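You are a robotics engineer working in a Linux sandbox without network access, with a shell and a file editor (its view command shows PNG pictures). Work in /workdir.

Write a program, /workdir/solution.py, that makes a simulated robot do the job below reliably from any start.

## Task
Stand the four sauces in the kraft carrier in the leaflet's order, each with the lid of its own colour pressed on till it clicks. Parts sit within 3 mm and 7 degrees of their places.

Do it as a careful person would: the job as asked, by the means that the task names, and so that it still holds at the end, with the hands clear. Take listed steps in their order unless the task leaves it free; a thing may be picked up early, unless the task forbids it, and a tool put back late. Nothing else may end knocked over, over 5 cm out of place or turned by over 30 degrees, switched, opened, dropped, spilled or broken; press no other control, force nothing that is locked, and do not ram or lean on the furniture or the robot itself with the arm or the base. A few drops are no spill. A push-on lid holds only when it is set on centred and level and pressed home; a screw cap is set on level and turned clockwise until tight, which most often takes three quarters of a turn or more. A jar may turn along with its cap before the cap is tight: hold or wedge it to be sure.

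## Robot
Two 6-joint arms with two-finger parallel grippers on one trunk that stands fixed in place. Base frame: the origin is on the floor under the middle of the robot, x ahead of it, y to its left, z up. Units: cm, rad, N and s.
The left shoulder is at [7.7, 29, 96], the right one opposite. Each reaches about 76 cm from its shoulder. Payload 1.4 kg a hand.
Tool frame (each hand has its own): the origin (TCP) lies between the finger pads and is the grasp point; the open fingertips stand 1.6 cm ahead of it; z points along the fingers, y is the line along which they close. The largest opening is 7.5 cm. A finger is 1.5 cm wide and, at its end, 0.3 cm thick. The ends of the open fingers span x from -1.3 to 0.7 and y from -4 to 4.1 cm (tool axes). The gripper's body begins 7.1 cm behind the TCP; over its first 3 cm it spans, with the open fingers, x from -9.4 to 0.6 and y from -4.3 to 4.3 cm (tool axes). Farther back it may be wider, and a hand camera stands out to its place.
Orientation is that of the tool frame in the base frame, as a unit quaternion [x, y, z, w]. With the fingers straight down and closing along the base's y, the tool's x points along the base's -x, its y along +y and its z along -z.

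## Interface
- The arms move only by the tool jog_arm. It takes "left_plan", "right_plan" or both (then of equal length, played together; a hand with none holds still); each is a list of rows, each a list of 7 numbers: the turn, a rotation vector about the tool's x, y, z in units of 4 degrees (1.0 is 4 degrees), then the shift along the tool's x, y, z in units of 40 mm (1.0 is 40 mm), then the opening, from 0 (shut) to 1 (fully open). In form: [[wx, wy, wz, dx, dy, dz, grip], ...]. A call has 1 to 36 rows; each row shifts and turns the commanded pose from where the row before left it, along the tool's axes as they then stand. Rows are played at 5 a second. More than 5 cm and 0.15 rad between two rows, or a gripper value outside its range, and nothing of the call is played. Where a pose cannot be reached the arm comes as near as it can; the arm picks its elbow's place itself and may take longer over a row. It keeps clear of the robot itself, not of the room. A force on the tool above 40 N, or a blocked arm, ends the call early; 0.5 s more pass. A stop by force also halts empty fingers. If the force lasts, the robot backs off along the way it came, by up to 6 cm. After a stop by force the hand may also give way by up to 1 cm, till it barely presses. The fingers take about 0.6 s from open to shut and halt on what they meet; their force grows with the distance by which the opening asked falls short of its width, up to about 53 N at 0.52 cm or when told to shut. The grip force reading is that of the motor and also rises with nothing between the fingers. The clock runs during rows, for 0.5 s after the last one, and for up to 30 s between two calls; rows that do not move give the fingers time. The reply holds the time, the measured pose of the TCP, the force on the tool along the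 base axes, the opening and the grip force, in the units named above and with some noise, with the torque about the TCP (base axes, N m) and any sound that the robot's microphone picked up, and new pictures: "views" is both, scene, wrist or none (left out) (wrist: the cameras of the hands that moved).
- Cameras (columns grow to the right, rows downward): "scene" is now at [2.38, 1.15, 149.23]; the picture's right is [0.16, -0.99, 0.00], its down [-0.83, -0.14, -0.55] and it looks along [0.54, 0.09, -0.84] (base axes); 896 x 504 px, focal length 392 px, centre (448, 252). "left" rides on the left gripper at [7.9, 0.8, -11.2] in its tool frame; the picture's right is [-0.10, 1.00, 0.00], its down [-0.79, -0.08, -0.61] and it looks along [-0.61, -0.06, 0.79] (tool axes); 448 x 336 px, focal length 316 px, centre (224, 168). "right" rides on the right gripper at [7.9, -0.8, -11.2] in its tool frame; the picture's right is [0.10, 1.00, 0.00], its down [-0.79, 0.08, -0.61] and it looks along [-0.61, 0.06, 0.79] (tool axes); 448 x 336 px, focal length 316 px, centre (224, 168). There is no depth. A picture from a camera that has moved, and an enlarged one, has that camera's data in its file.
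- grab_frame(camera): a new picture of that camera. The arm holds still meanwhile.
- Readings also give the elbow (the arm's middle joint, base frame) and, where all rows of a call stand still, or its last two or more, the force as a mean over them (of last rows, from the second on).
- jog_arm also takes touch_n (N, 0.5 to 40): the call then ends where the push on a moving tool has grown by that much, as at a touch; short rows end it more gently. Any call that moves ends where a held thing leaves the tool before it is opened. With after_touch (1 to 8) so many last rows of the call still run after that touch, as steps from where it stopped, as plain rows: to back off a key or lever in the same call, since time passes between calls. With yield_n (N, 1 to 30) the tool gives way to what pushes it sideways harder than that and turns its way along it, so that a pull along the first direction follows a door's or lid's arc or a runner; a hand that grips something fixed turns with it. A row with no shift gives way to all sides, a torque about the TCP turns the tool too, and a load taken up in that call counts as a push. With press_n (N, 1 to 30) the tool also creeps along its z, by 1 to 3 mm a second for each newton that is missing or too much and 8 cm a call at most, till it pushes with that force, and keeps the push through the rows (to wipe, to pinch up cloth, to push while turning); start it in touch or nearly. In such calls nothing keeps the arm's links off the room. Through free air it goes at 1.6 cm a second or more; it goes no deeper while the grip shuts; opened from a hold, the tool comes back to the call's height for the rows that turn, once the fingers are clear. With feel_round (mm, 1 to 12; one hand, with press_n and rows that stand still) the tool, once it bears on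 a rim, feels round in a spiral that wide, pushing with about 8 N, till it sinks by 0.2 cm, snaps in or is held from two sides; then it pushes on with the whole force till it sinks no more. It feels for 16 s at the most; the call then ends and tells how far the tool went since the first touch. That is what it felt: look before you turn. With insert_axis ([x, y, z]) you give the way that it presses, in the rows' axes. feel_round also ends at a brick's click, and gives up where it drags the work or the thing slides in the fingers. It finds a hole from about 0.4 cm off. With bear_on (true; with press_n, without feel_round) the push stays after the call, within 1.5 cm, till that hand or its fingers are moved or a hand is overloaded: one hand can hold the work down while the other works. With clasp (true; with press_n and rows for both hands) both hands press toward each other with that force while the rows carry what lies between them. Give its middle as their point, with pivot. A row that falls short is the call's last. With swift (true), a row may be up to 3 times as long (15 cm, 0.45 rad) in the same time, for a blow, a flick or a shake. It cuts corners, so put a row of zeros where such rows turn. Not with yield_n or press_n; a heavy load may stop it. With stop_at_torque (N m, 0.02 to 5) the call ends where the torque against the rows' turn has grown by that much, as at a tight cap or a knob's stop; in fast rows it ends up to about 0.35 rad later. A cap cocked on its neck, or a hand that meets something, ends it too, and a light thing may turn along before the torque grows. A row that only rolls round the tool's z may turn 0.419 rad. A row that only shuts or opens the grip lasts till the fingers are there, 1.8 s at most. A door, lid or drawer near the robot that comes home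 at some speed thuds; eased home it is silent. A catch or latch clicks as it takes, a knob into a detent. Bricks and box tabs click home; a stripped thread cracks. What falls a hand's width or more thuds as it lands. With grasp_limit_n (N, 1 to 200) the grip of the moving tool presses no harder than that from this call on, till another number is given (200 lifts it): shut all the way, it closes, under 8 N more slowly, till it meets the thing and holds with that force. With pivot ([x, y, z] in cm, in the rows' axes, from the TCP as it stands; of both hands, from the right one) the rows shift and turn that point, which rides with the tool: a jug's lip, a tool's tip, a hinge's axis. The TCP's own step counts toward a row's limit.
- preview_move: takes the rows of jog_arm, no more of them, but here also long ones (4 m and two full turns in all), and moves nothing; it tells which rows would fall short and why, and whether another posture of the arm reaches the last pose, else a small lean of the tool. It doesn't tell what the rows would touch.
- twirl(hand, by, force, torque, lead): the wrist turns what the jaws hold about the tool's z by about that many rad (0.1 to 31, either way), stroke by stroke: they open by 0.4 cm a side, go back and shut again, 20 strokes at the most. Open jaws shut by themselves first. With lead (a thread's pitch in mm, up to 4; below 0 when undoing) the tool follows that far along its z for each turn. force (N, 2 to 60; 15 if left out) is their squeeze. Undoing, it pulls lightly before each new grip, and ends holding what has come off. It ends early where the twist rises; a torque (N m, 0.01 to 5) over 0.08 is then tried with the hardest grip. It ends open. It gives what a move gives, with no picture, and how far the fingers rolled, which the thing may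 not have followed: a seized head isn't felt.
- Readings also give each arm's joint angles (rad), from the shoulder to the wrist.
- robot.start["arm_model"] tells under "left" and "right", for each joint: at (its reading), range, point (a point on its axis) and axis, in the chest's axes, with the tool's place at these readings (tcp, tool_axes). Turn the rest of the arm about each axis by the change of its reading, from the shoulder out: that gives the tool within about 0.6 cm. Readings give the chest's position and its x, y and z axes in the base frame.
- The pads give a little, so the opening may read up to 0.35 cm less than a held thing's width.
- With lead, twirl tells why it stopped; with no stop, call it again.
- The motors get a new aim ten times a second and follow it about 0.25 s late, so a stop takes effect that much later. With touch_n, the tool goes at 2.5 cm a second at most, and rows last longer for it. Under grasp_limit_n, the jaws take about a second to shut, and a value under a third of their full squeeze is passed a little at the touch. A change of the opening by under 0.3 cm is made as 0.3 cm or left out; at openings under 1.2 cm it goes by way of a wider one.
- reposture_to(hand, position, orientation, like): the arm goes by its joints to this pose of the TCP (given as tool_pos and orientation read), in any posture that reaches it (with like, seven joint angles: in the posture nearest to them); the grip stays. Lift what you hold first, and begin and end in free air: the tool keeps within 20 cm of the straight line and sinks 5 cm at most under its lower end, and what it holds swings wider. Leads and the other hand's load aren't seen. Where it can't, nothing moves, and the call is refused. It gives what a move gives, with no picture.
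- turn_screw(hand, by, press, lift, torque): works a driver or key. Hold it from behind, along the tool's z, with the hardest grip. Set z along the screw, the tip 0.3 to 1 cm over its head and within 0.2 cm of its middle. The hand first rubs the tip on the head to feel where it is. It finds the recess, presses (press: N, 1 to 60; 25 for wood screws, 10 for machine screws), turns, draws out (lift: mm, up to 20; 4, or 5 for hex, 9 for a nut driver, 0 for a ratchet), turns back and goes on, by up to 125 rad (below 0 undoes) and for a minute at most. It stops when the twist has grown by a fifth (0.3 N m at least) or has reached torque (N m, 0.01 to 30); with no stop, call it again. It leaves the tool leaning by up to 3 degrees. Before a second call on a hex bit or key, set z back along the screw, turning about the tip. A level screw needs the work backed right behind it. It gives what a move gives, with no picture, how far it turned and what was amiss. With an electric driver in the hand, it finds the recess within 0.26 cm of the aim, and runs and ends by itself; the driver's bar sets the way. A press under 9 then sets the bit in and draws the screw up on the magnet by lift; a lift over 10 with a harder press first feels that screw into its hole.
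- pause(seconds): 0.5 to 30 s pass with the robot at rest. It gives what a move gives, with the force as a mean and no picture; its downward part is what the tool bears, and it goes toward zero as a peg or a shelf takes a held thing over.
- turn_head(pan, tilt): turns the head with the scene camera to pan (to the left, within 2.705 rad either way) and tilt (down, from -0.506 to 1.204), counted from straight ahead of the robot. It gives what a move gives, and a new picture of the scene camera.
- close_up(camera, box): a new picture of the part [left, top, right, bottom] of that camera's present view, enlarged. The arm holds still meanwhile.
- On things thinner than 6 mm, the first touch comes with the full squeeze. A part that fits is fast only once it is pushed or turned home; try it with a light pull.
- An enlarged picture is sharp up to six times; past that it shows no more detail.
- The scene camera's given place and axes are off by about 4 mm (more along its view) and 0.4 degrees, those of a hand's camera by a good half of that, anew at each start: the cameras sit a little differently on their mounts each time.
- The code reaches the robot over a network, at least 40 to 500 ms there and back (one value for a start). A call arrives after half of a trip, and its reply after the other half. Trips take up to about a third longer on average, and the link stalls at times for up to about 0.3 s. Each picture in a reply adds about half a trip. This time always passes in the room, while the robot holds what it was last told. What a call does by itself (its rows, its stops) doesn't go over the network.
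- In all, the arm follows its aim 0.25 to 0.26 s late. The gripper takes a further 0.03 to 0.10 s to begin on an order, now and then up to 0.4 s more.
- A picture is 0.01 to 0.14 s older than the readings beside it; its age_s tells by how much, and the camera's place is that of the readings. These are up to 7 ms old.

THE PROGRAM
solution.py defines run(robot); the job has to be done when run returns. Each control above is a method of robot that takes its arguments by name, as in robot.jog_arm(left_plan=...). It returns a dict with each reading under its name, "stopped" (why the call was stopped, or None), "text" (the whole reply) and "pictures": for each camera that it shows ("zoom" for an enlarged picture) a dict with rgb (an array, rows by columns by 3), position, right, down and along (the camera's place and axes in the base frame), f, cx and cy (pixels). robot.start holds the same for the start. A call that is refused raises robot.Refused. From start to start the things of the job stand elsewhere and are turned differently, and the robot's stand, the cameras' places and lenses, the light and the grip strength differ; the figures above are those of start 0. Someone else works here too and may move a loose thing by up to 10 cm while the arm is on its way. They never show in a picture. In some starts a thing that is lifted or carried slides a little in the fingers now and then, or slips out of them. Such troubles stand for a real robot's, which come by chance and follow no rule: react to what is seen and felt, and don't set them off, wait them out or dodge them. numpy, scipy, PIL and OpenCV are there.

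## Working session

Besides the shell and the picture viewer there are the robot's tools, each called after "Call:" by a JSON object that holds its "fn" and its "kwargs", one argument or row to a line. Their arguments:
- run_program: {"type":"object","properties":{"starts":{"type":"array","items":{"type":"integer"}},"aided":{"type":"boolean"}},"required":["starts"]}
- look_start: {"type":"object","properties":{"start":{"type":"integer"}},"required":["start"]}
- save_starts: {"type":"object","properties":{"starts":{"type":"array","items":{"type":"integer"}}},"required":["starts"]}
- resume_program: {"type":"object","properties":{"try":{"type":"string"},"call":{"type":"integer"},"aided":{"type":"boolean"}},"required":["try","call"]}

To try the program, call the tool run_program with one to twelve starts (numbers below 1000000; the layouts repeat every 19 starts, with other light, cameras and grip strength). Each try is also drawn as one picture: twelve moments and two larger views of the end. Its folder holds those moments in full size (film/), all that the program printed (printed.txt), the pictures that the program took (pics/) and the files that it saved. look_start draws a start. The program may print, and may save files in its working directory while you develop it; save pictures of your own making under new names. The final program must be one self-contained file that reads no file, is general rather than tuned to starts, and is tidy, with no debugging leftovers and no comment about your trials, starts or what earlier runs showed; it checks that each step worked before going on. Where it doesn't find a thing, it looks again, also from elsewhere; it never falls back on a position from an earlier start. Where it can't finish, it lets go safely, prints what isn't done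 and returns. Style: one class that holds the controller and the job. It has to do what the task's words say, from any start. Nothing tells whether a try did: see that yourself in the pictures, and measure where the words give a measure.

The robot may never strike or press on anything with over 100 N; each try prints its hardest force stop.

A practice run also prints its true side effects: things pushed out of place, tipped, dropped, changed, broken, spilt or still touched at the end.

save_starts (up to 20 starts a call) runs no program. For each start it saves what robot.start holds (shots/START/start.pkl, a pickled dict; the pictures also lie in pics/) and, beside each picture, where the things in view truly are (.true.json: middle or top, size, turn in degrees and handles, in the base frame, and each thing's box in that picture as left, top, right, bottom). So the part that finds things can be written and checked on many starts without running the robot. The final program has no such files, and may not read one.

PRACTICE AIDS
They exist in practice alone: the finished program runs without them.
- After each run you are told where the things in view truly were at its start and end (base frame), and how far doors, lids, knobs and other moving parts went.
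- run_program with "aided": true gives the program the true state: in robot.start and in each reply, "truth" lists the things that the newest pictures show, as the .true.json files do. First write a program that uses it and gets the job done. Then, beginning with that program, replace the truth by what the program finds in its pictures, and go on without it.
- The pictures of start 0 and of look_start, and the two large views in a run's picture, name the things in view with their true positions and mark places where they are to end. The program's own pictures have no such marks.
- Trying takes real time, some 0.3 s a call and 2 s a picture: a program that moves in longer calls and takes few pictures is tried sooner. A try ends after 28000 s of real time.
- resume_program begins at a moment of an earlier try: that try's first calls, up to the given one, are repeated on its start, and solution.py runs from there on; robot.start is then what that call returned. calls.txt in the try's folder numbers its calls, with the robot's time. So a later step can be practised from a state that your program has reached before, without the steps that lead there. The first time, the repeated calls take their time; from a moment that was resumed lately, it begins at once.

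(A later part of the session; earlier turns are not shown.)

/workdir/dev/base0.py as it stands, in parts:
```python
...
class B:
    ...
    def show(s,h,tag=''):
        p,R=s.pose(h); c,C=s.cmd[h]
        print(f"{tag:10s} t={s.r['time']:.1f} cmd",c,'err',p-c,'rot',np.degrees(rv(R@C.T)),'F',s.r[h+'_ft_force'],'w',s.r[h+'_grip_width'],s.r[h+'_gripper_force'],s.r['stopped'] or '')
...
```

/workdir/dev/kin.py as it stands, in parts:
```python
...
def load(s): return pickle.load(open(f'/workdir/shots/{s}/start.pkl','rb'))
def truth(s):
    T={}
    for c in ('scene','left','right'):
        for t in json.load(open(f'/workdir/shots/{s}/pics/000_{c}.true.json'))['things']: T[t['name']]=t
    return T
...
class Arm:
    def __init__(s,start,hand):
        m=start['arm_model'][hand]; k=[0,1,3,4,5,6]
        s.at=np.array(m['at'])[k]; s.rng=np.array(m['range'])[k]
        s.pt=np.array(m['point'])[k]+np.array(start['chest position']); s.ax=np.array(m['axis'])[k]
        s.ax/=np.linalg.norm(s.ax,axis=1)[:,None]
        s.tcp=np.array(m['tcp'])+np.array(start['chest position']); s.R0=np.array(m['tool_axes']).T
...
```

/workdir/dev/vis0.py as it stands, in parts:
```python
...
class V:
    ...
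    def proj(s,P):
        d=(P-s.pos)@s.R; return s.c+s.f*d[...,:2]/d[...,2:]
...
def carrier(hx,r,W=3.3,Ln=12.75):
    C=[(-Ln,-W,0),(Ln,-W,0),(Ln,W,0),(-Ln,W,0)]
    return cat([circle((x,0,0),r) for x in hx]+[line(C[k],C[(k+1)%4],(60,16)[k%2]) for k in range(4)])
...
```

View /workdir/pics/a.png

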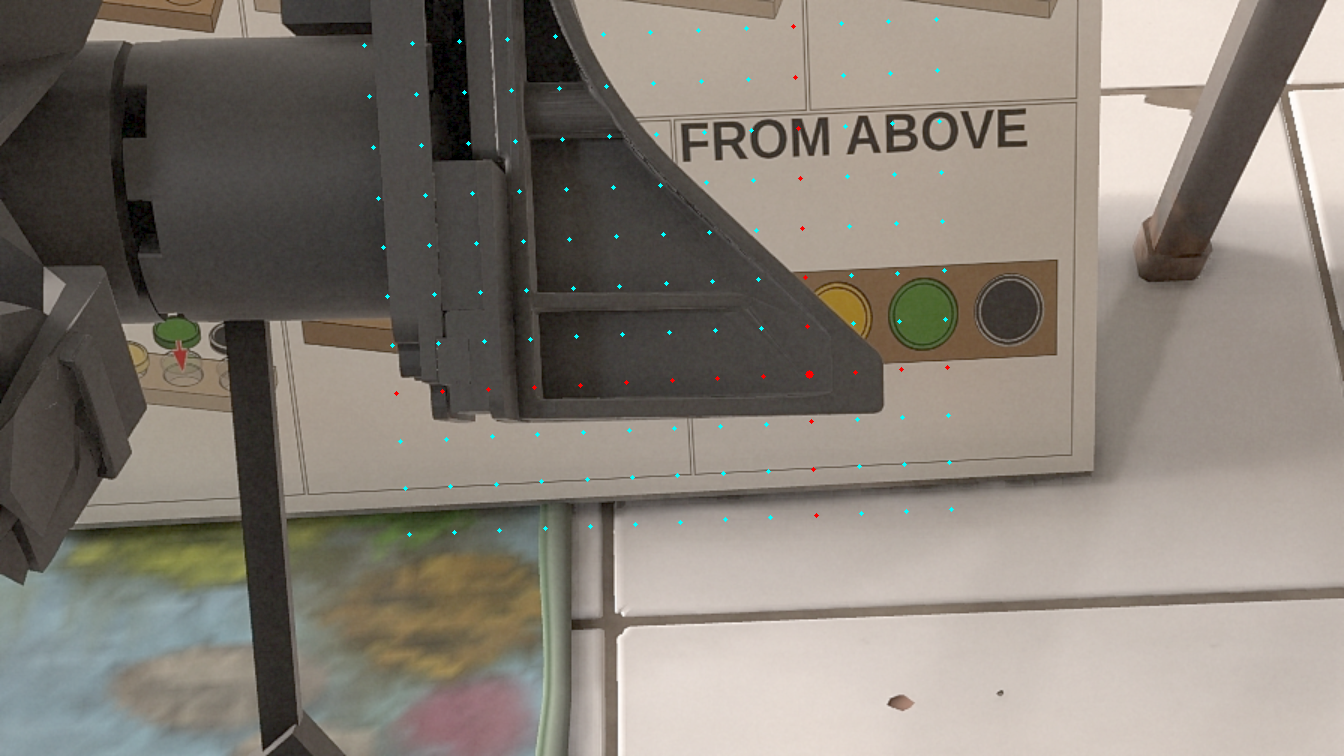

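```bash
cd /workdir
cd dev; cat > t8.py <<'E'
from vis0 import *
from kin import load,truth
np.set_printoptions(precision=2,suppress=True,linewidth=170)
D={}
for s in range(19):
    d=load(s);v=V(d['pictures']['scene']);T=truth(s)
    def col(P):
        u=np.round(v.proj(np.array(P,float))).astype(int);return np.median(v.im[u[1]-2:u[1]+3,u[0]-2:u[0]+3].reshape(-1,3),0)
    gx,gy=np.meshgrid(np.arange(30,65),np.arange(-45,35));uv=np.round(v.proj(np.c_[gx.ravel(),gy.ravel(),76+0*gx.ravel()])).astype(int)
    px=v.im[uv[:,1],uv[:,0]];lum=px.mean(1);px=px[(lum>np.percentile(lum,50))&(lum<np.percentile(lum,90))];w=np.median(px,0)
    o=f'{s:2d} W{w.astype(int)}'
    for n in('red chilli sauce portion','yellow mustard sauce portion','green herb sauce portion','black soy sauce portion','red sauce lid','yellow sauce lid','green sauce lid','black sauce lid','grey lid tray','kraft cup carrier'):
        if n in T:
            c=np.array(T[n]['centre']);c[2]=T[n]['foot_top_z'][1]-.2;D.setdefault(n,[]).append(col(c)/w)
    print(o,end=' ')
print()
for n,c in D.items():
    c=np.array(c);m=np.median(c,0);c=c[np.linalg.norm(c/c.sum(1)[:,None]-m/m.sum(),axis=1)<.12];print(n,len(c),c.min(0),np.median(c,0),c.max(0))
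E
python3 t8.py
```

```text
 0 W[166 164 160]  1 W[164 159 153]  2 W[132 119 109]  3 W[202 193 183]  4 W[166 148 137]  5 W[167 164 160]  6 W[155 141 132]  7 W[179 169 167]  8 W[137 141 146]  9 W[164 158 151] 10 W[167 159 161] 11 W[137 146 154] 12 W[140 131 129] 13 W[168 167 167] 14 W[196 185 173] 15 W[139 134 129] 16 W[146 145 138] 17 W[164 167 170] 18 W[142 151 156] 
yellow mustard sauce portion 16 [1.02 0.79 0.07] [1.25 1.   0.15] [1.38 1.13 0.22]
green herb sauce portion 17 [0.38 0.71 0.22] [0.44 0.78 0.27] [0.55 0.99 0.37]
black soy sauce portion 19 [0.18 0.18 0.16] [0.26 0.23 0.2 ] [0.34 0.3  0.29]
red sauce lid 13 [0.78 0.19 0.14] [0.83 0.24 0.2 ] [0.91 0.33 0.3 ]
yellow sauce lid 19 [0.74 0.57 0.05] [1.05 0.83 0.12] [1.17 0.93 0.18]
green sauce lid 15 [0.3  0.54 0.17] [0.36 0.65 0.22] [0.39 0.72 0.27]
black sauce lid 19 [0.13 0.13 0.14] [0.22 0.22 0.22] [0.24 0.25 0.25]
grey lid tray 19 [0.16 0.16 0.14] [0.65 0.67 0.67] [0.78 0.8  0.81]
kraft cup carrier 19 [0.54 0.45 0.34] [0.91 0.72 0.5 ] [1.06 0.86 0.6 ]
red chilli sauce portion 12 [0.5  0.19 0.14] [0.96 0.27 0.21] [1.16 0.32 0.27]
```

```bash
cd /workdir/dev; cat > p1_head.py <<'E'
"""Stand four sauce cups in the kraft carrier in the leaflet's order and press their lids on.

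The head camera reads the leaflet and finds the things. The arms' readings are some millimetres
and degrees off, so every grasp and every setting down is lined up in the hand camera's pictures,
by fitting the known shapes to their edges. Lengths are in cm, angles in rad, forces in N.
"""
import itertools
from collections import namedtuple

import cv2
import numpy as np
from scipy.ndimage import gaussian_filter1d, maximum_filter
from scipy.spatial.transform import Rotation

UP = np.array([0.0, 0.0, 1.0])
DEG = np.pi / 180

# The things. A cup's origin is the middle of its rim, a lid's the middle of its lower edge and
# the carrier's the middle of its top face. Rings are (radius, height).
TABLE_HEIGHT = 76.0
TRAY_HALF, TRAY_FLOOR, TRAY_RIM = 9.0, 0.4, 0.8
CARRIER_HALF, CARRIER_HEIGHT = np.array([12.75, 3.3]), 2.0
POCKETS, POCKET_RADIUS = np.array([-9.3, -3.1, 3.1, 9.3]), 2.16
CUP_HEIGHT, CUP_STANDS_OUT, LID_HEIGHT, LID_SINKS = 3.4, 1.8, 1.0, 0.7
EDGE_RINGS = {"cup": [(2.1, -0.22), (2.15, 0.0)], "lid": [(2.5, 0.0), (2.5, 0.92), (2.42, 1.0)]}
BODY_RINGS = {"cup": [(1.8, -CUP_HEIGHT), (2.3, 0.0)], "lid": [(2.5, 0.0), (2.5, LID_HEIGHT)]}
COLOURS = ("red", "yellow", "green", "black")
TINTS = {"red": (1.0, -0.6, -0.4), "yellow": (0.4, 0.4, -0.9), "green": (-0.5, 1.0, -0.7),
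         "black": (-0.33, -0.34, -0.33), "kraft": (1.1, 0.0, -1.0)}

# The hand, in tool axes: a finger's corners as (x, thickness, z), and the body's front face.
FINGER = np.array([(0.7, 0.3, 1.6), (-0.6, 0.3, 1.6), (0.7, 1.5, -3.0), (0.7, 3.0, -6.5),
                   (-7.0, 3.0, -6.5), (-6.2, 1.2, -4.2)])
PALM = np.array([(x, y, z) for x in (-9.4, 0.6) for y in (-6.0, 6.0) for z in (-6.3, -8.0)])
FULL_OPENING = 7.5

Pose = namedtuple("Pose", "p R")
View = namedtuple("View", "rgb origin axes f centre free")
Fit = namedtuple("Fit", "pose share seen")


# ---------------------------------------------------------------- geometry

def turn(vector):
    """Rotation matrix of a rotation vector."""
    return cv2.Rodrigues(np.asarray(vector, float))[0]


def turn_vector(matrix):
    return Rotation.from_matrix(matrix).as_rotvec()


def upright(position, yaw=0.0):
    return Pose(np.asarray(position, float), turn(yaw * UP))


def yaw_of(vector):
    return np.arctan2(vector[1], vector[0])


def wrapped(angle, period=2 * np.pi):
    return (angle + period / 2) % period - period / 2


def lean_of(R):
    return np.arccos(np.clip(R[2, 2], -1, 1))


def placed(pose, points):
    return np.asarray(points, float) @ pose.R.T + pose.p


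def relative(frame, pose):
    return Pose(frame.R.T @ (pose.p - frame.p), frame.R.T @ pose.R)


def composed(frame, pose):
    return Pose(placed(frame, pose.p), frame.R @ pose.R)


def compass(count):
    angles = np.arange(count) * 2 * np.pi / count
    return np.c_[np.cos(angles), np.sin(angles), np.zeros(count)]


def rectangle(half):
    return np.array([(-1, -1, 0), (1, -1, 0), (1, 1, 0), (-1, 1, 0)]) * [*half, 0]


def body_points(kind, pose):
    return placed(pose, np.vstack([compass(24) * r + z * UP for r, z in BODY_RINGS[kind]]))

E
cat > p2_vision.py <<'E'

# ---------------------------------------------------------------- pictures

def make_view(picture):
    """A picture with its camera; the colours are scaled so that the pale table reads 1."""
    rgb = picture["rgb"].astype(np.float32)
    pixels = rgb[::4, ::4].reshape(-1, 3)
    pixels = pixels[np.ptp(pixels, axis=1) < 0.3 * pixels.max(axis=1) + 1]
    level = pixels.mean(axis=1)
    low, high = np.percentile(level, [65, 92])
    white = np.median(pixels[(level >= low) & (level <= high)], axis=0) + 1
    axes = Rotation.from_matrix(np.c_[picture["right"], picture["down"], picture["along"]])
    return View(rgb / white, np.array(picture["position"], float), axes.as_matrix(), picture["f"],
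                np.array([picture["cx"], picture["cy"]]) - 0.5, np.ones(rgb.shape[:2], np.uint8))


def project(view, points):
    local = (points - view.origin) @ view.axes
    return view.centre + view.f * local[..., :2] / np.maximum(local[..., 2:], 0.5)


def sample(image, pixels):
    """Values of an image at pixels given as an array [a, b, 2]; zero outside it."""
    pixels = np.clip(pixels, -9, 9999).astype(np.float32)
    return cv2.remap(image, pixels, None, cv2.INTER_LINEAR)


def in_sight(view, points):
    return sample(view.free, project(view, points)[None])[0] > 0


def hidden(view, bodies, margin=0.2):
    """The view with convex bodies, each given by its corners, masked out."""
    free = view.free.copy()
    for corners in bodies:
        hull = cv2.convexHull(np.round(project(view, corners)).astype(np.int32))
        width = 2 * margin * view.f / np.linalg.norm(corners.mean(axis=0) - view.origin)
        cv2.fillConvexPoly(free, hull, 0)
        cv2.polylines(free, [hull], True, 0, int(width) + 1)
    return view._replace(free=free)


def likeness(rgb, colour):
    """How much each pixel has of a colour, from 0 to 1."""
    r, g, b = np.moveaxis(rgb, -1, 0)
    top = rgb.max(axis=-1) + 0.03
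    if colour == "red":
        value = (r - np.maximum(g, b) - np.maximum(g - b, 0)) / top / 0.5
    elif colour == "yellow":
        value = ((np.minimum(r, g) - b - np.abs(r - 1.2 * g)) / top - 0.15) / 0.35
    elif colour == "green":
        value = (g - np.maximum(r, b)) / top / 0.3
    elif colour == "black":
        value = np.minimum((0.7 - top) / 0.35, (0.5 - np.ptp(rgb, axis=-1) / top) / 0.25)
    else:
        value = np.minimum.reduce([((r - b) / top - 0.17) / 0.12, (0.8 - (r - b) / top) / 0.1,
                                   (g - b) / top / 0.1, (r - g) / top / 0.08])
    return np.clip(value, 0, 1).astype(np.float32)


# An outline is what a thing's edges look like from an eye given in the thing's own frame: points,
# their tangents (the thing lies to their left) and the tint that falls off across each edge.

def round_outline(kind, colour, offset=(0, 0, 0), count=72):
    radii, heights = np.array(EDGE_RINGS[kind]).T
    outward = compass(count)

    def outline(eye):
        eye = eye - offset
        scale = eye[2] / np.maximum(eye[2] - heights, 0.1)
        extent = np.outer(outward @ eye, 1 - scale) + radii * scale
        ring = extent.argmax(axis=1) if kind == "lid" else extent.argmin(axis=1)
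        points = outward * radii[ring, None] + np.outer(heights[ring], UP) + offset
        return points, np.cross(UP, outward), np.tile(TINTS[colour], (count, 1))
    return outline


def carrier_outline(empty_pockets):
    corners = rectangle(CARRIER_HALF)

    def outline(eye):
        points, tangents = [], []
        for a, b in zip(corners, np.roll(corners, -1, axis=0)):
            count = int(np.linalg.norm(b - a) / 0.4)
            along = (b - a) / np.linalg.norm(b - a)
            side = a + np.outer((np.arange(count) + 0.5) / count, b - a)
            faces_eye = (eye - a) @ np.cross(along, UP) > 0.15 * eye[2]
            for depth in (0, CARRIER_HEIGHT) if faces_eye else (0,):
                points.append(side - depth * UP)
                tangents.append(np.tile(along, (count, 1)))
        for k in empty_pockets:
            points.append(compass(32) * POCKET_RADIUS + [POCKETS[k], 0, 0])
            tangents.append(np.cross(compass(32), UP))
        points = np.vstack(points)
        return points, np.vstack(tangents), np.tile(TINTS["kraft"], (len(points), 1))
    return outline


def traced(view, outline, pose):
    """An outline's points, with their outward normals in the picture and their tints."""
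    points, tangents, tints = outline(pose.R.T @ (view.origin - pose.p))
    points = placed(pose, points)
    step = project(view, points + 0.01 * tangents @ pose.R.T) - project(view, points)
    step /= np.linalg.norm(step, axis=1, keepdims=True) + 1e-9
    return points, np.c_[-step[:, 1], step[:, 0]], tints


def search(view, outline, pose, span, lifts=(0,), yaws=(0,), step=0.2):
    """The pose, out of a grid round the given one, whose outline lies best on edges."""
    per_cm = view.f / np.linalg.norm(pose.p - view.origin)
    soft = cv2.GaussianBlur(view.rgb, (0, 0), max(0.5 * step * per_cm, 0.8))
    gain = max(0.5 * step * per_cm, 0.8) / 8 / (soft.mean(axis=2, keepdims=True) + 0.25)
    slopes = [cv2.Sobel(soft, -1, *order) * gain for order in ((1, 0), (0, 1))]
    ticks = np.arange(-span, span + 1e-6, step)
    shifts = np.array([(x, y, z) for z in lifts for x in ticks for y in ticks])
    best = (-np.inf, pose)
    for yaw in yaws:
        turned = Pose(pose.p, turn(yaw * UP) @ pose.R)
        points, normals, tints = (part[::2] for part in traced(view, outline, turned))
        pixels = project(view, points + shifts[:, None])
        fall = -sum(np.sum(sample(slope, pixels) * tints, axis=2) * normal
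                    for slope, normal in zip(slopes, normals.T))
        free = sample(view.free, pixels)
        evidence = np.clip(fall / (np.abs(fall) + 0.05), -0.2, 1) * free
        scores = evidence.sum(axis=1) / (free.sum(axis=1) + 0.2 * len(points))
        scores -= 0.01 * np.linalg.norm(shifts, axis=1)
        if scores.max() > best[0]:
            best = (scores.max(), Pose(pose.p + shifts[scores.argmax()], turned.R))
    return best[1]


def find_edges(view, pixels, normals, tints, reach):
    """Along each normal: how far off the tint falls most steeply, and whether that is an edge."""
    steps = np.arange(-np.ceil(reach) - 2, np.ceil(reach) + 2.1, 0.5)
    line = pixels[:, None] + steps[:, None] * normals[:, None]
    across = np.c_[-normals[:, 1], normals[:, 0]][:, None]
    rgb = sum(sample(view.rgb, line + k * across) for k in (-2, -1, 0, 1, 2)) / 5
    fall = -gaussian_filter1d(np.sum(rgb * tints[:, None], axis=2), 1.8, axis=1, order=1)
    merit = fall * sample(view.free, line) / (1 + (steps / (1.5 * reach)) ** 2)
    rows, k = np.arange(len(pixels)), merit[:, 4:-4].argmax(axis=1) + 4
    before, peak, after = fall[rows, k - 1], fall[rows, k], fall[rows, k + 1]
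    fine = np.clip(0.5 * (before - after) / np.minimum(before - 2 * peak + after, -1e-9), -1, 1)
    sharp = (peak > 0.004 + 0.006 * rgb[rows, k].mean(axis=1)) & (peak >= np.maximum(before, after))
    return steps[k] + 0.5 * fine, sharp


def refine(view, outline, pose, expected, doubt, reaches=(0.4, 0.25, 0.15, 0.1)):
    """Fit a pose to the edges near its outline.

    The expected pose counts too, with a doubt given as (sideways, in height, in lean, in yaw).
    The fit tells the share of the visible outline that lies on edges, and how much is visible.
    """
    firmness = 1 / np.repeat(doubt, [2, 1, 2, 1]) ** 2
    per_cm = view.f / np.linalg.norm(pose.p - view.origin)
    grain = max(0.025, 0.5 / per_cm)
    for reach in reaches:
        points, normals, tints = traced(view, outline, pose)
        seen = in_sight(view, points)
        if seen.sum() < 8:
            return Fit(pose, 0.0, 0.0)
        points, normals = points[seen], normals[seen]
        pixels = project(view, points)
        offsets, sharp = find_edges(view, pixels, normals, tints[seen], max(reach * per_cm, 1.5))
        edges, local = pixels + offsets[:, None] * normals, (points - pose.p) @ pose.R
        for width in np.geomspace(max(reach, grain), max(reach / 3, grain), 5):
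            points = placed(pose, local)
            pixels = project(view, points)
            depth = (points - view.origin) @ view.axes[:, 2]
            miss = np.sum((pixels - edges) * normals, axis=1) * depth / view.f
            pull = np.c_[normals, -np.sum(normals * (pixels - view.centre), axis=1) / view.f]
            pull = pull @ view.axes.T
            jacobian = np.c_[pull, np.cross(points - pose.p, pull)]
            weighted = jacobian.T * sharp / (1 + (miss / width) ** 2) ** 2 * 0.3 / grain ** 2
            off = np.r_[pose.p - expected.p, turn_vector(pose.R @ expected.R.T)]
            change = -np.linalg.solve(weighted @ jacobian + np.diag(firmness),
                                      weighted @ miss + firmness * off)
            pose = Pose(pose.p + change[:3], turn(change[3:]) @ pose.R)
    return Fit(pose, np.mean(sharp & (np.abs(miss) < 2 * grain)), seen.mean())


def colour_of(view, kind, pose):
    """The colour of a cup's sauce or of a lid's top, or None."""
    top = EDGE_RINGS[kind][0 if kind == "cup" else -1][1]
    points = placed(pose, np.vstack([compass(24) * r for r in (0.6, 1.2, 1.7)]) + top * UP)
    points = points[in_sight(view, points)]
    if len(points) < 6:
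        return None
    rgb = sample(view.rgb, project(view, points)[None])[0]
    amounts = {colour: np.percentile(likeness(rgb, colour), 75) for colour in COLOURS}
    amounts["black"] *= 0.6
    colour = max(amounts, key=amounts.get)
    return colour if amounts[colour] > 0.2 else None

E
cat > p3_survey.py <<'E'

# ---------------------------------------------------------------- the table from the head camera

CELL = 0.25
TABLE_X, TABLE_Y = np.arange(8, 76, CELL), np.arange(-62, 54, CELL)


def from_above(view, height):
    """The work area at a height, as a map with rows along x and columns along y."""
    x, y = np.meshgrid(TABLE_X, TABLE_Y, indexing="ij")
    return sample(view.rgb, project(view, np.dstack([x, y, np.full_like(x, height)])))


def stencil(half, yaw=0.0):
    """The coordinates of the cells round a point, in axes turned by yaw."""
    ticks = np.arange(-half, half + CELL / 2, CELL)
    x, y = np.meshgrid(ticks, ticks, indexing="ij")
    return x * np.cos(yaw) + y * np.sin(yaw), y * np.cos(yaw) - x * np.sin(yaw)


def contrast(image, inside, outside):
    return cv2.filter2D(image, -1, (inside / inside.sum() - outside / outside.sum()))


def peaks(scores, least, height, most=6):
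    rows, columns = np.nonzero((scores == maximum_filter(scores, 13)) & (scores > least))
    order = np.argsort(-scores[rows, columns])[:most]
    return [np.array([TABLE_X[rows[k]], TABLE_Y[columns[k]], height]) for k in order]


def spot_carrier(view, table):
    """The carrier's rough pose: a kraft bar of its size with no kraft round it."""
    kraft = likeness(from_above(view, table + CARRIER_HEIGHT - 0.5), "kraft")
    best = (0.3, None)
    for yaw in np.arange(0, 180, 6) * DEG:
        x, y = stencil(16, yaw)
        beyond = np.maximum(np.abs(x) - CARRIER_HALF[0], np.abs(y) - CARRIER_HALF[1])
        solid = (beyond < 0) & (np.hypot(x[..., None] - POCKETS, y[..., None]).min(axis=2) > 2.2)
        scores = contrast(kraft, solid, (beyond > 0.6) & (beyond < 2.5))
        if scores.max() > best[0]:
            best = (scores.max(), upright(peaks(scores, 0, table + CARRIER_HEIGHT)[0], yaw))
    return best[1]


def spot_rounds(view, table):
    """Every upright cup and lid in a view, as (kind, colour, fit)."""
    above = from_above(view, table + 2.3)
    radius = np.hypot(*stencil(4))
    heights = {"cup": table + TRAY_FLOOR + CUP_HEIGHT, "lid": table + TRAY_FLOOR}
    found = []
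    for colour in COLOURS:
        scores = contrast(likeness(above, colour), radius < 1.9, (radius > 2.8) & (radius < 3.6))
        for spot in peaks(scores, 0.35, table + 2.3):
            fits = []
            for kind, height in heights.items():
                middle = height + np.mean([z for _, z in EDGE_RINGS[kind]])
                ray = (spot - view.origin) * (middle - view.origin[2]) / (spot[2] - view.origin[2])
                guess = upright([*(view.origin + ray)[:2], height])
                fit = refine(view, round_outline(kind, colour), guess, guess,
                             (2.0, 0.3, 0.3 * DEG, 1.0), (0.8, 0.5, 0.25, 0.15))
                fits.append((kind, colour, fit))
            kind, _, fit = max(fits, key=lambda item: item[2].share)
            if fit.share > 0.5 and fit.seen > 0.6 and colour_of(view, kind, fit.pose) == colour:
                found.append((kind, colour, fit))
    return found


def spot_tray(view, table, contents):
    """The pose of the square tray round some things: its four rims all have to show."""
    grey = cv2.GaussianBlur(np.log(from_above(view, table + TRAY_RIM).mean(axis=2) + 0.1),
                            (0, 0), 0.7)
    slopes = np.array([cv2.Sobel(grey, -1, 0, 1), cv2.Sobel(grey, -1, 1, 0)]) / 8
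    middle = np.median(contents, axis=0)
    ticks = np.arange(-4, 4.1, CELL)
    centres = np.array([(x, y) for x in ticks for y in ticks]) + middle[:2]
    best = (-1, None)
    for yaw in np.arange(0, 90, 2) * DEG:
        sides = []
        for outward in compass(4)[:, :2] @ turn(yaw * UP)[:2, :2].T:
            along = np.array([-outward[1], outward[0]])
            across = np.abs(np.tensordot(outward, slopes, 1))
            edge = across / (across + 2 * np.abs(np.tensordot(along, slopes, 1)) + 0.03)
            rim = (TRAY_HALF - 0.2) * outward + np.outer(np.linspace(-7.5, 7.5, 24), along)
            cells = (centres[:, None] + rim - [TABLE_X[0], TABLE_Y[0]]) / CELL
            edge = cv2.blur(edge.astype(np.float32), (3, 3))
            sides.append(sample(edge, cells[..., ::-1]).mean(axis=1))
        scores = np.prod(sides, axis=0)
        if scores.max() > best[0]:
            best = (scores.max(), upright([*centres[scores.argmax()], table], yaw))
    return best[1]


def spot_table_edge(view, table, inside):
    """The x of the table's near edge, going from x = inside toward the dark floor."""
    strip = from_above(view, table)[:, np.abs(TABLE_Y) < 14].max(axis=2)
    level = gaussian_filter1d(np.median(strip, axis=1), 2)
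    top = np.median(level[(TABLE_X > inside - 2) & (TABLE_X < inside + 10)])
    dark = TABLE_X[(level < 0.55 * top) & (TABLE_X < inside)]
    return min(dark.max() + 2.0, inside) if len(dark) else inside


def read_order(view):
    """The colours, left to right, of the largest even row of four discs on the leaflet."""
    maps = {colour: likeness(view.rgb, colour) for colour in COLOURS}
    discs = {}
    for colour in ("red", "green"):
        _, _, boxes, middles = cv2.connectedComponentsWithStats((maps[colour] > 0.5).view(np.uint8))
        discs[colour] = [(middle, w) for (_, _, w, h, area), middle in zip(boxes[1:], middles[1:])
                         if w > 6 and 0.6 < h / w < 1.3 and area > 0.6 * w * h]
    spots = np.vstack([compass(8)[:, :2] * r for r in (0.12, 0.25)])
    best = (0, None)
    for (red, width), (green, other) in itertools.product(discs["red"], discs["green"]):
        for order in itertools.permutations(COLOURS):
            pitch = (green - red) / (order.index("green") - order.index("red"))
            if not (1.05 < pitch[0] / width < 1.6 and abs(pitch[1]) < 0.4 * pitch[0]
                    and 0.75 < other / width < 1.33):
                continue
            match = min(sample(maps[colour], (red + (k - order.index("red")) * pitch
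                                              + width * spots)[None]).mean()
                        for k, colour in enumerate(order))
            if match > 0.45 and match * width > best[0]:
                best = (match * width, order)
    return best[1]

E
cat p1_head.py p2_vision.py p3_survey.py > core.py
cat > t9.py <<'E'
from core import *
from kin import load,truth
import time
np.set_printoptions(precision=2,suppress=True,linewidth=170)
for s in range(19):
    d=load(s);v=make_view(d['pictures']['scene']);T=truth(s);t0=time.time()
    c=spot_carrier(v,76);o=f'{s:2d} '
    if c:
        ol=carrier_outline(range(4));c=search(v,ol,c,1,yaws=np.array([-3,0,3])*DEG,step=.25);f=refine(v,ol,c,c,(2,1.5,.3*DEG,.2),(.6,.4,.25,.15))
        t=T['kraft cup carrier'];o+=f"car {f.pose.p-t['centre']-UP} {wrapped(yaw_of(f.pose.R[:,0])/DEG-t['yaw'],180):.1f} {f.share:.2f} |"
    F=spot_rounds(v,76)
    for kind,col,f in F:
        t=[t for n,t in T.items() if n.startswith(col) and (('portion' in n)==(kind=='cup'))]
        e=np.linalg.norm(f.pose.p[:2]-t[0]['centre'][:2]) if t else 99
        o+=f' {kind[0]}{col[0]} {e:.1f}/{f.share:.1f}'
    for kind,n in(('cup','white cup tray'),('lid','grey lid tray')):
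        P=[f.pose.p for k,_,f in F if k==kind]
        if len(P)>1:
            tr=spot_tray(v,76,P);o+=f" T{np.linalg.norm(tr.p[:2]-T[n]['centre'][:2]):.1f},{wrapped(yaw_of(tr.R[:,0])/DEG-T[n]['yaw'],90):.0f}"
    ins=min(T['white cup tray']['centre'][0]-9,45)
    print(o,f'edge {spot_table_edge(v,76,ins):.1f}/{ins:.0f}',(lambda r:''.join(x[0] for x in r) if r else None)(read_order(v)),f'{time.time()-t0:.1f}s')
E
python3 t9.py
```

```text
 0 car [-0.02  0.21  0.54] 0.7 0.51 | lr 0.7/0.6 ly 0.5/0.6 cg 0.2/0.7 lg 0.7/0.7 cb 0.2/0.6 T8.5,0 T0.4,1 edge 32.8/40 None 1.0s
 1 car [-0.01 -0.27 -0.99] 0.8 0.52 | cy 0.7/0.7 lb 0.3/0.6 edge 22.2/30 rygb 0.6s
 2 car [-0.22 -0.59  0.6 ] -0.1 0.66 | cr 0.6/0.7 lg 1.0/0.8 cb 0.6/0.6 T0.8,-1 edge 23.0/28 rygb 0.7s
 3 car [-0.57  0.49  0.7 ] 0.1 0.44 | lr 0.3/0.6 ly 0.3/0.6 cg 0.6/0.6 lg 0.3/0.7 cb 0.6/0.5 lb 0.3/0.8 T0.4,-2 T0.5,2 edge 22.5/30 None 0.9s
 4 car [ 0.6  -0.9  -0.46] -0.2 0.48 | cy 1.0/0.6 cg 1.1/0.7 cb 1.1/0.8 lb 45.0/0.6 T1.1,0 edge 20.5/24 rygb 0.7s
 5 car [ 0.37 -0.44 -0.25] 0.2 0.56 | cr 0.5/0.6 ly 0.3/0.6 cy 0.5/0.6 cg 0.6/0.5 lg 0.2/0.6 cb 0.6/0.8 lb 0.2/1.0 T0.5,2 T0.2,2 edge 26.8/33 rygb 1.0s
 6 car [-0.12 -0.34  0.17] -0.2 0.58 | lr 0.4/0.7 cy 0.3/0.5 ly 0.3/0.6 cg 0.4/0.7 lg 0.4/0.7 cb 57.3/0.5 lb 0.4/0.8 T2.6,0 T0.4,1 edge 27.5/36 rygb 1.0s
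 7 car [0.33 0.13 0.92] -0.3 0.77 | cr 1.1/0.8 lr 0.9/0.8 cy 1.0/0.8 ly 0.8/0.8 cg 1.2/0.9 lg 0.9/0.9 cb 1.1/1.0 lb 0.8/1.0 T0.8,0 T0.7,-1 edge 27.2/36 rygb 1.0s
 8 car [ 0.58 -0.17  0.35] -0.5 0.57 | cr 0.7/0.5 ly 0.8/0.6 cy 0.7/0.6 lg 1.0/0.6 cb 0.7/0.7 T0.6,0 T0.5,0 edge 21.0/26 rygb 0.9s
 9 car [-0.   -0.64 -0.73] -0.2 0.68 | lr 0.4/0.7 ly 0.4/0.5 cb 0.9/0.5 lb 0.4/0.7 T0.7,1 edge 20.2/25 None 0.7s
10 car [-0.27  0.57  0.09] 0.3 0.67 | cr 0.5/0.6 cg 0.6/0.7 cb 0.6/0.9 lb 0.7/0.9 T0.5,1 edge 25.5/36 rygb 0.7s
11 car [-0.67  0.26  0.39] 0.3 0.64 | cr 0.5/0.7 lr 0.5/0.6 lg 0.5/0.5 cb 0.6/0.6 lb 0.6/0.8 T0.5,-1 T0.5,0 edge 22.2/31 rygb 1.0s
12 car [-0.71 -0.04  0.13] -0.2 0.36 | cy 0.8/0.8 cy 0.8/0.8 cg 0.8/0.8 cb 0.8/0.9 T1.1,1 edge 22.0/31 None 0.7s
13 car [-0.25 -0.07 -0.87] 0.1 0.44 | lg 0.8/0.6 cb 0.9/0.8 lb 0.7/0.8 T0.9,-1 edge 30.0/38 rygb 0.8s
14 car [-1.11  0.75  1.63] 0.3 0.39 | cb 0.8/0.7 lb 0.9/0.6 edge 23.0/30 rygb 0.6s
15 car [-0.01  0.62  0.87] -0.4 0.41 | lr 0.9/0.5 ly 0.9/0.5 cg 0.8/0.6 lg 1.0/0.6 cb 0.7/0.7 T3.4,-3 T0.7,0 edge 20.8/26 None 0.9s
16 car [-0.72  0.15  0.78] 0.0 0.46 | lr 0.1/0.6 lg 0.1/0.6 T0.3,0 edge 23.0/29 rygb 0.7s
17 car [ 0.02 -0.05  0.48] -0.6 0.44 | cy 0.4/0.6 lg 0.3/0.6 cb 0.5/0.7 lb 0.3/0.7 T0.5,-1 T0.1,0 edge 27.0/36 rygb 1.0s
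18 car [0.31 0.05 0.14] -0.2 0.78 | cr 0.2/0.5 cy 0.2/1.0 ly 0.6/0.8 lg 0.7/0.5 cb 0.2/0.8 cb 59.5/0.5 T0.6,0 T0.2,0 edge 23.2/29 rygb 0.9s
```

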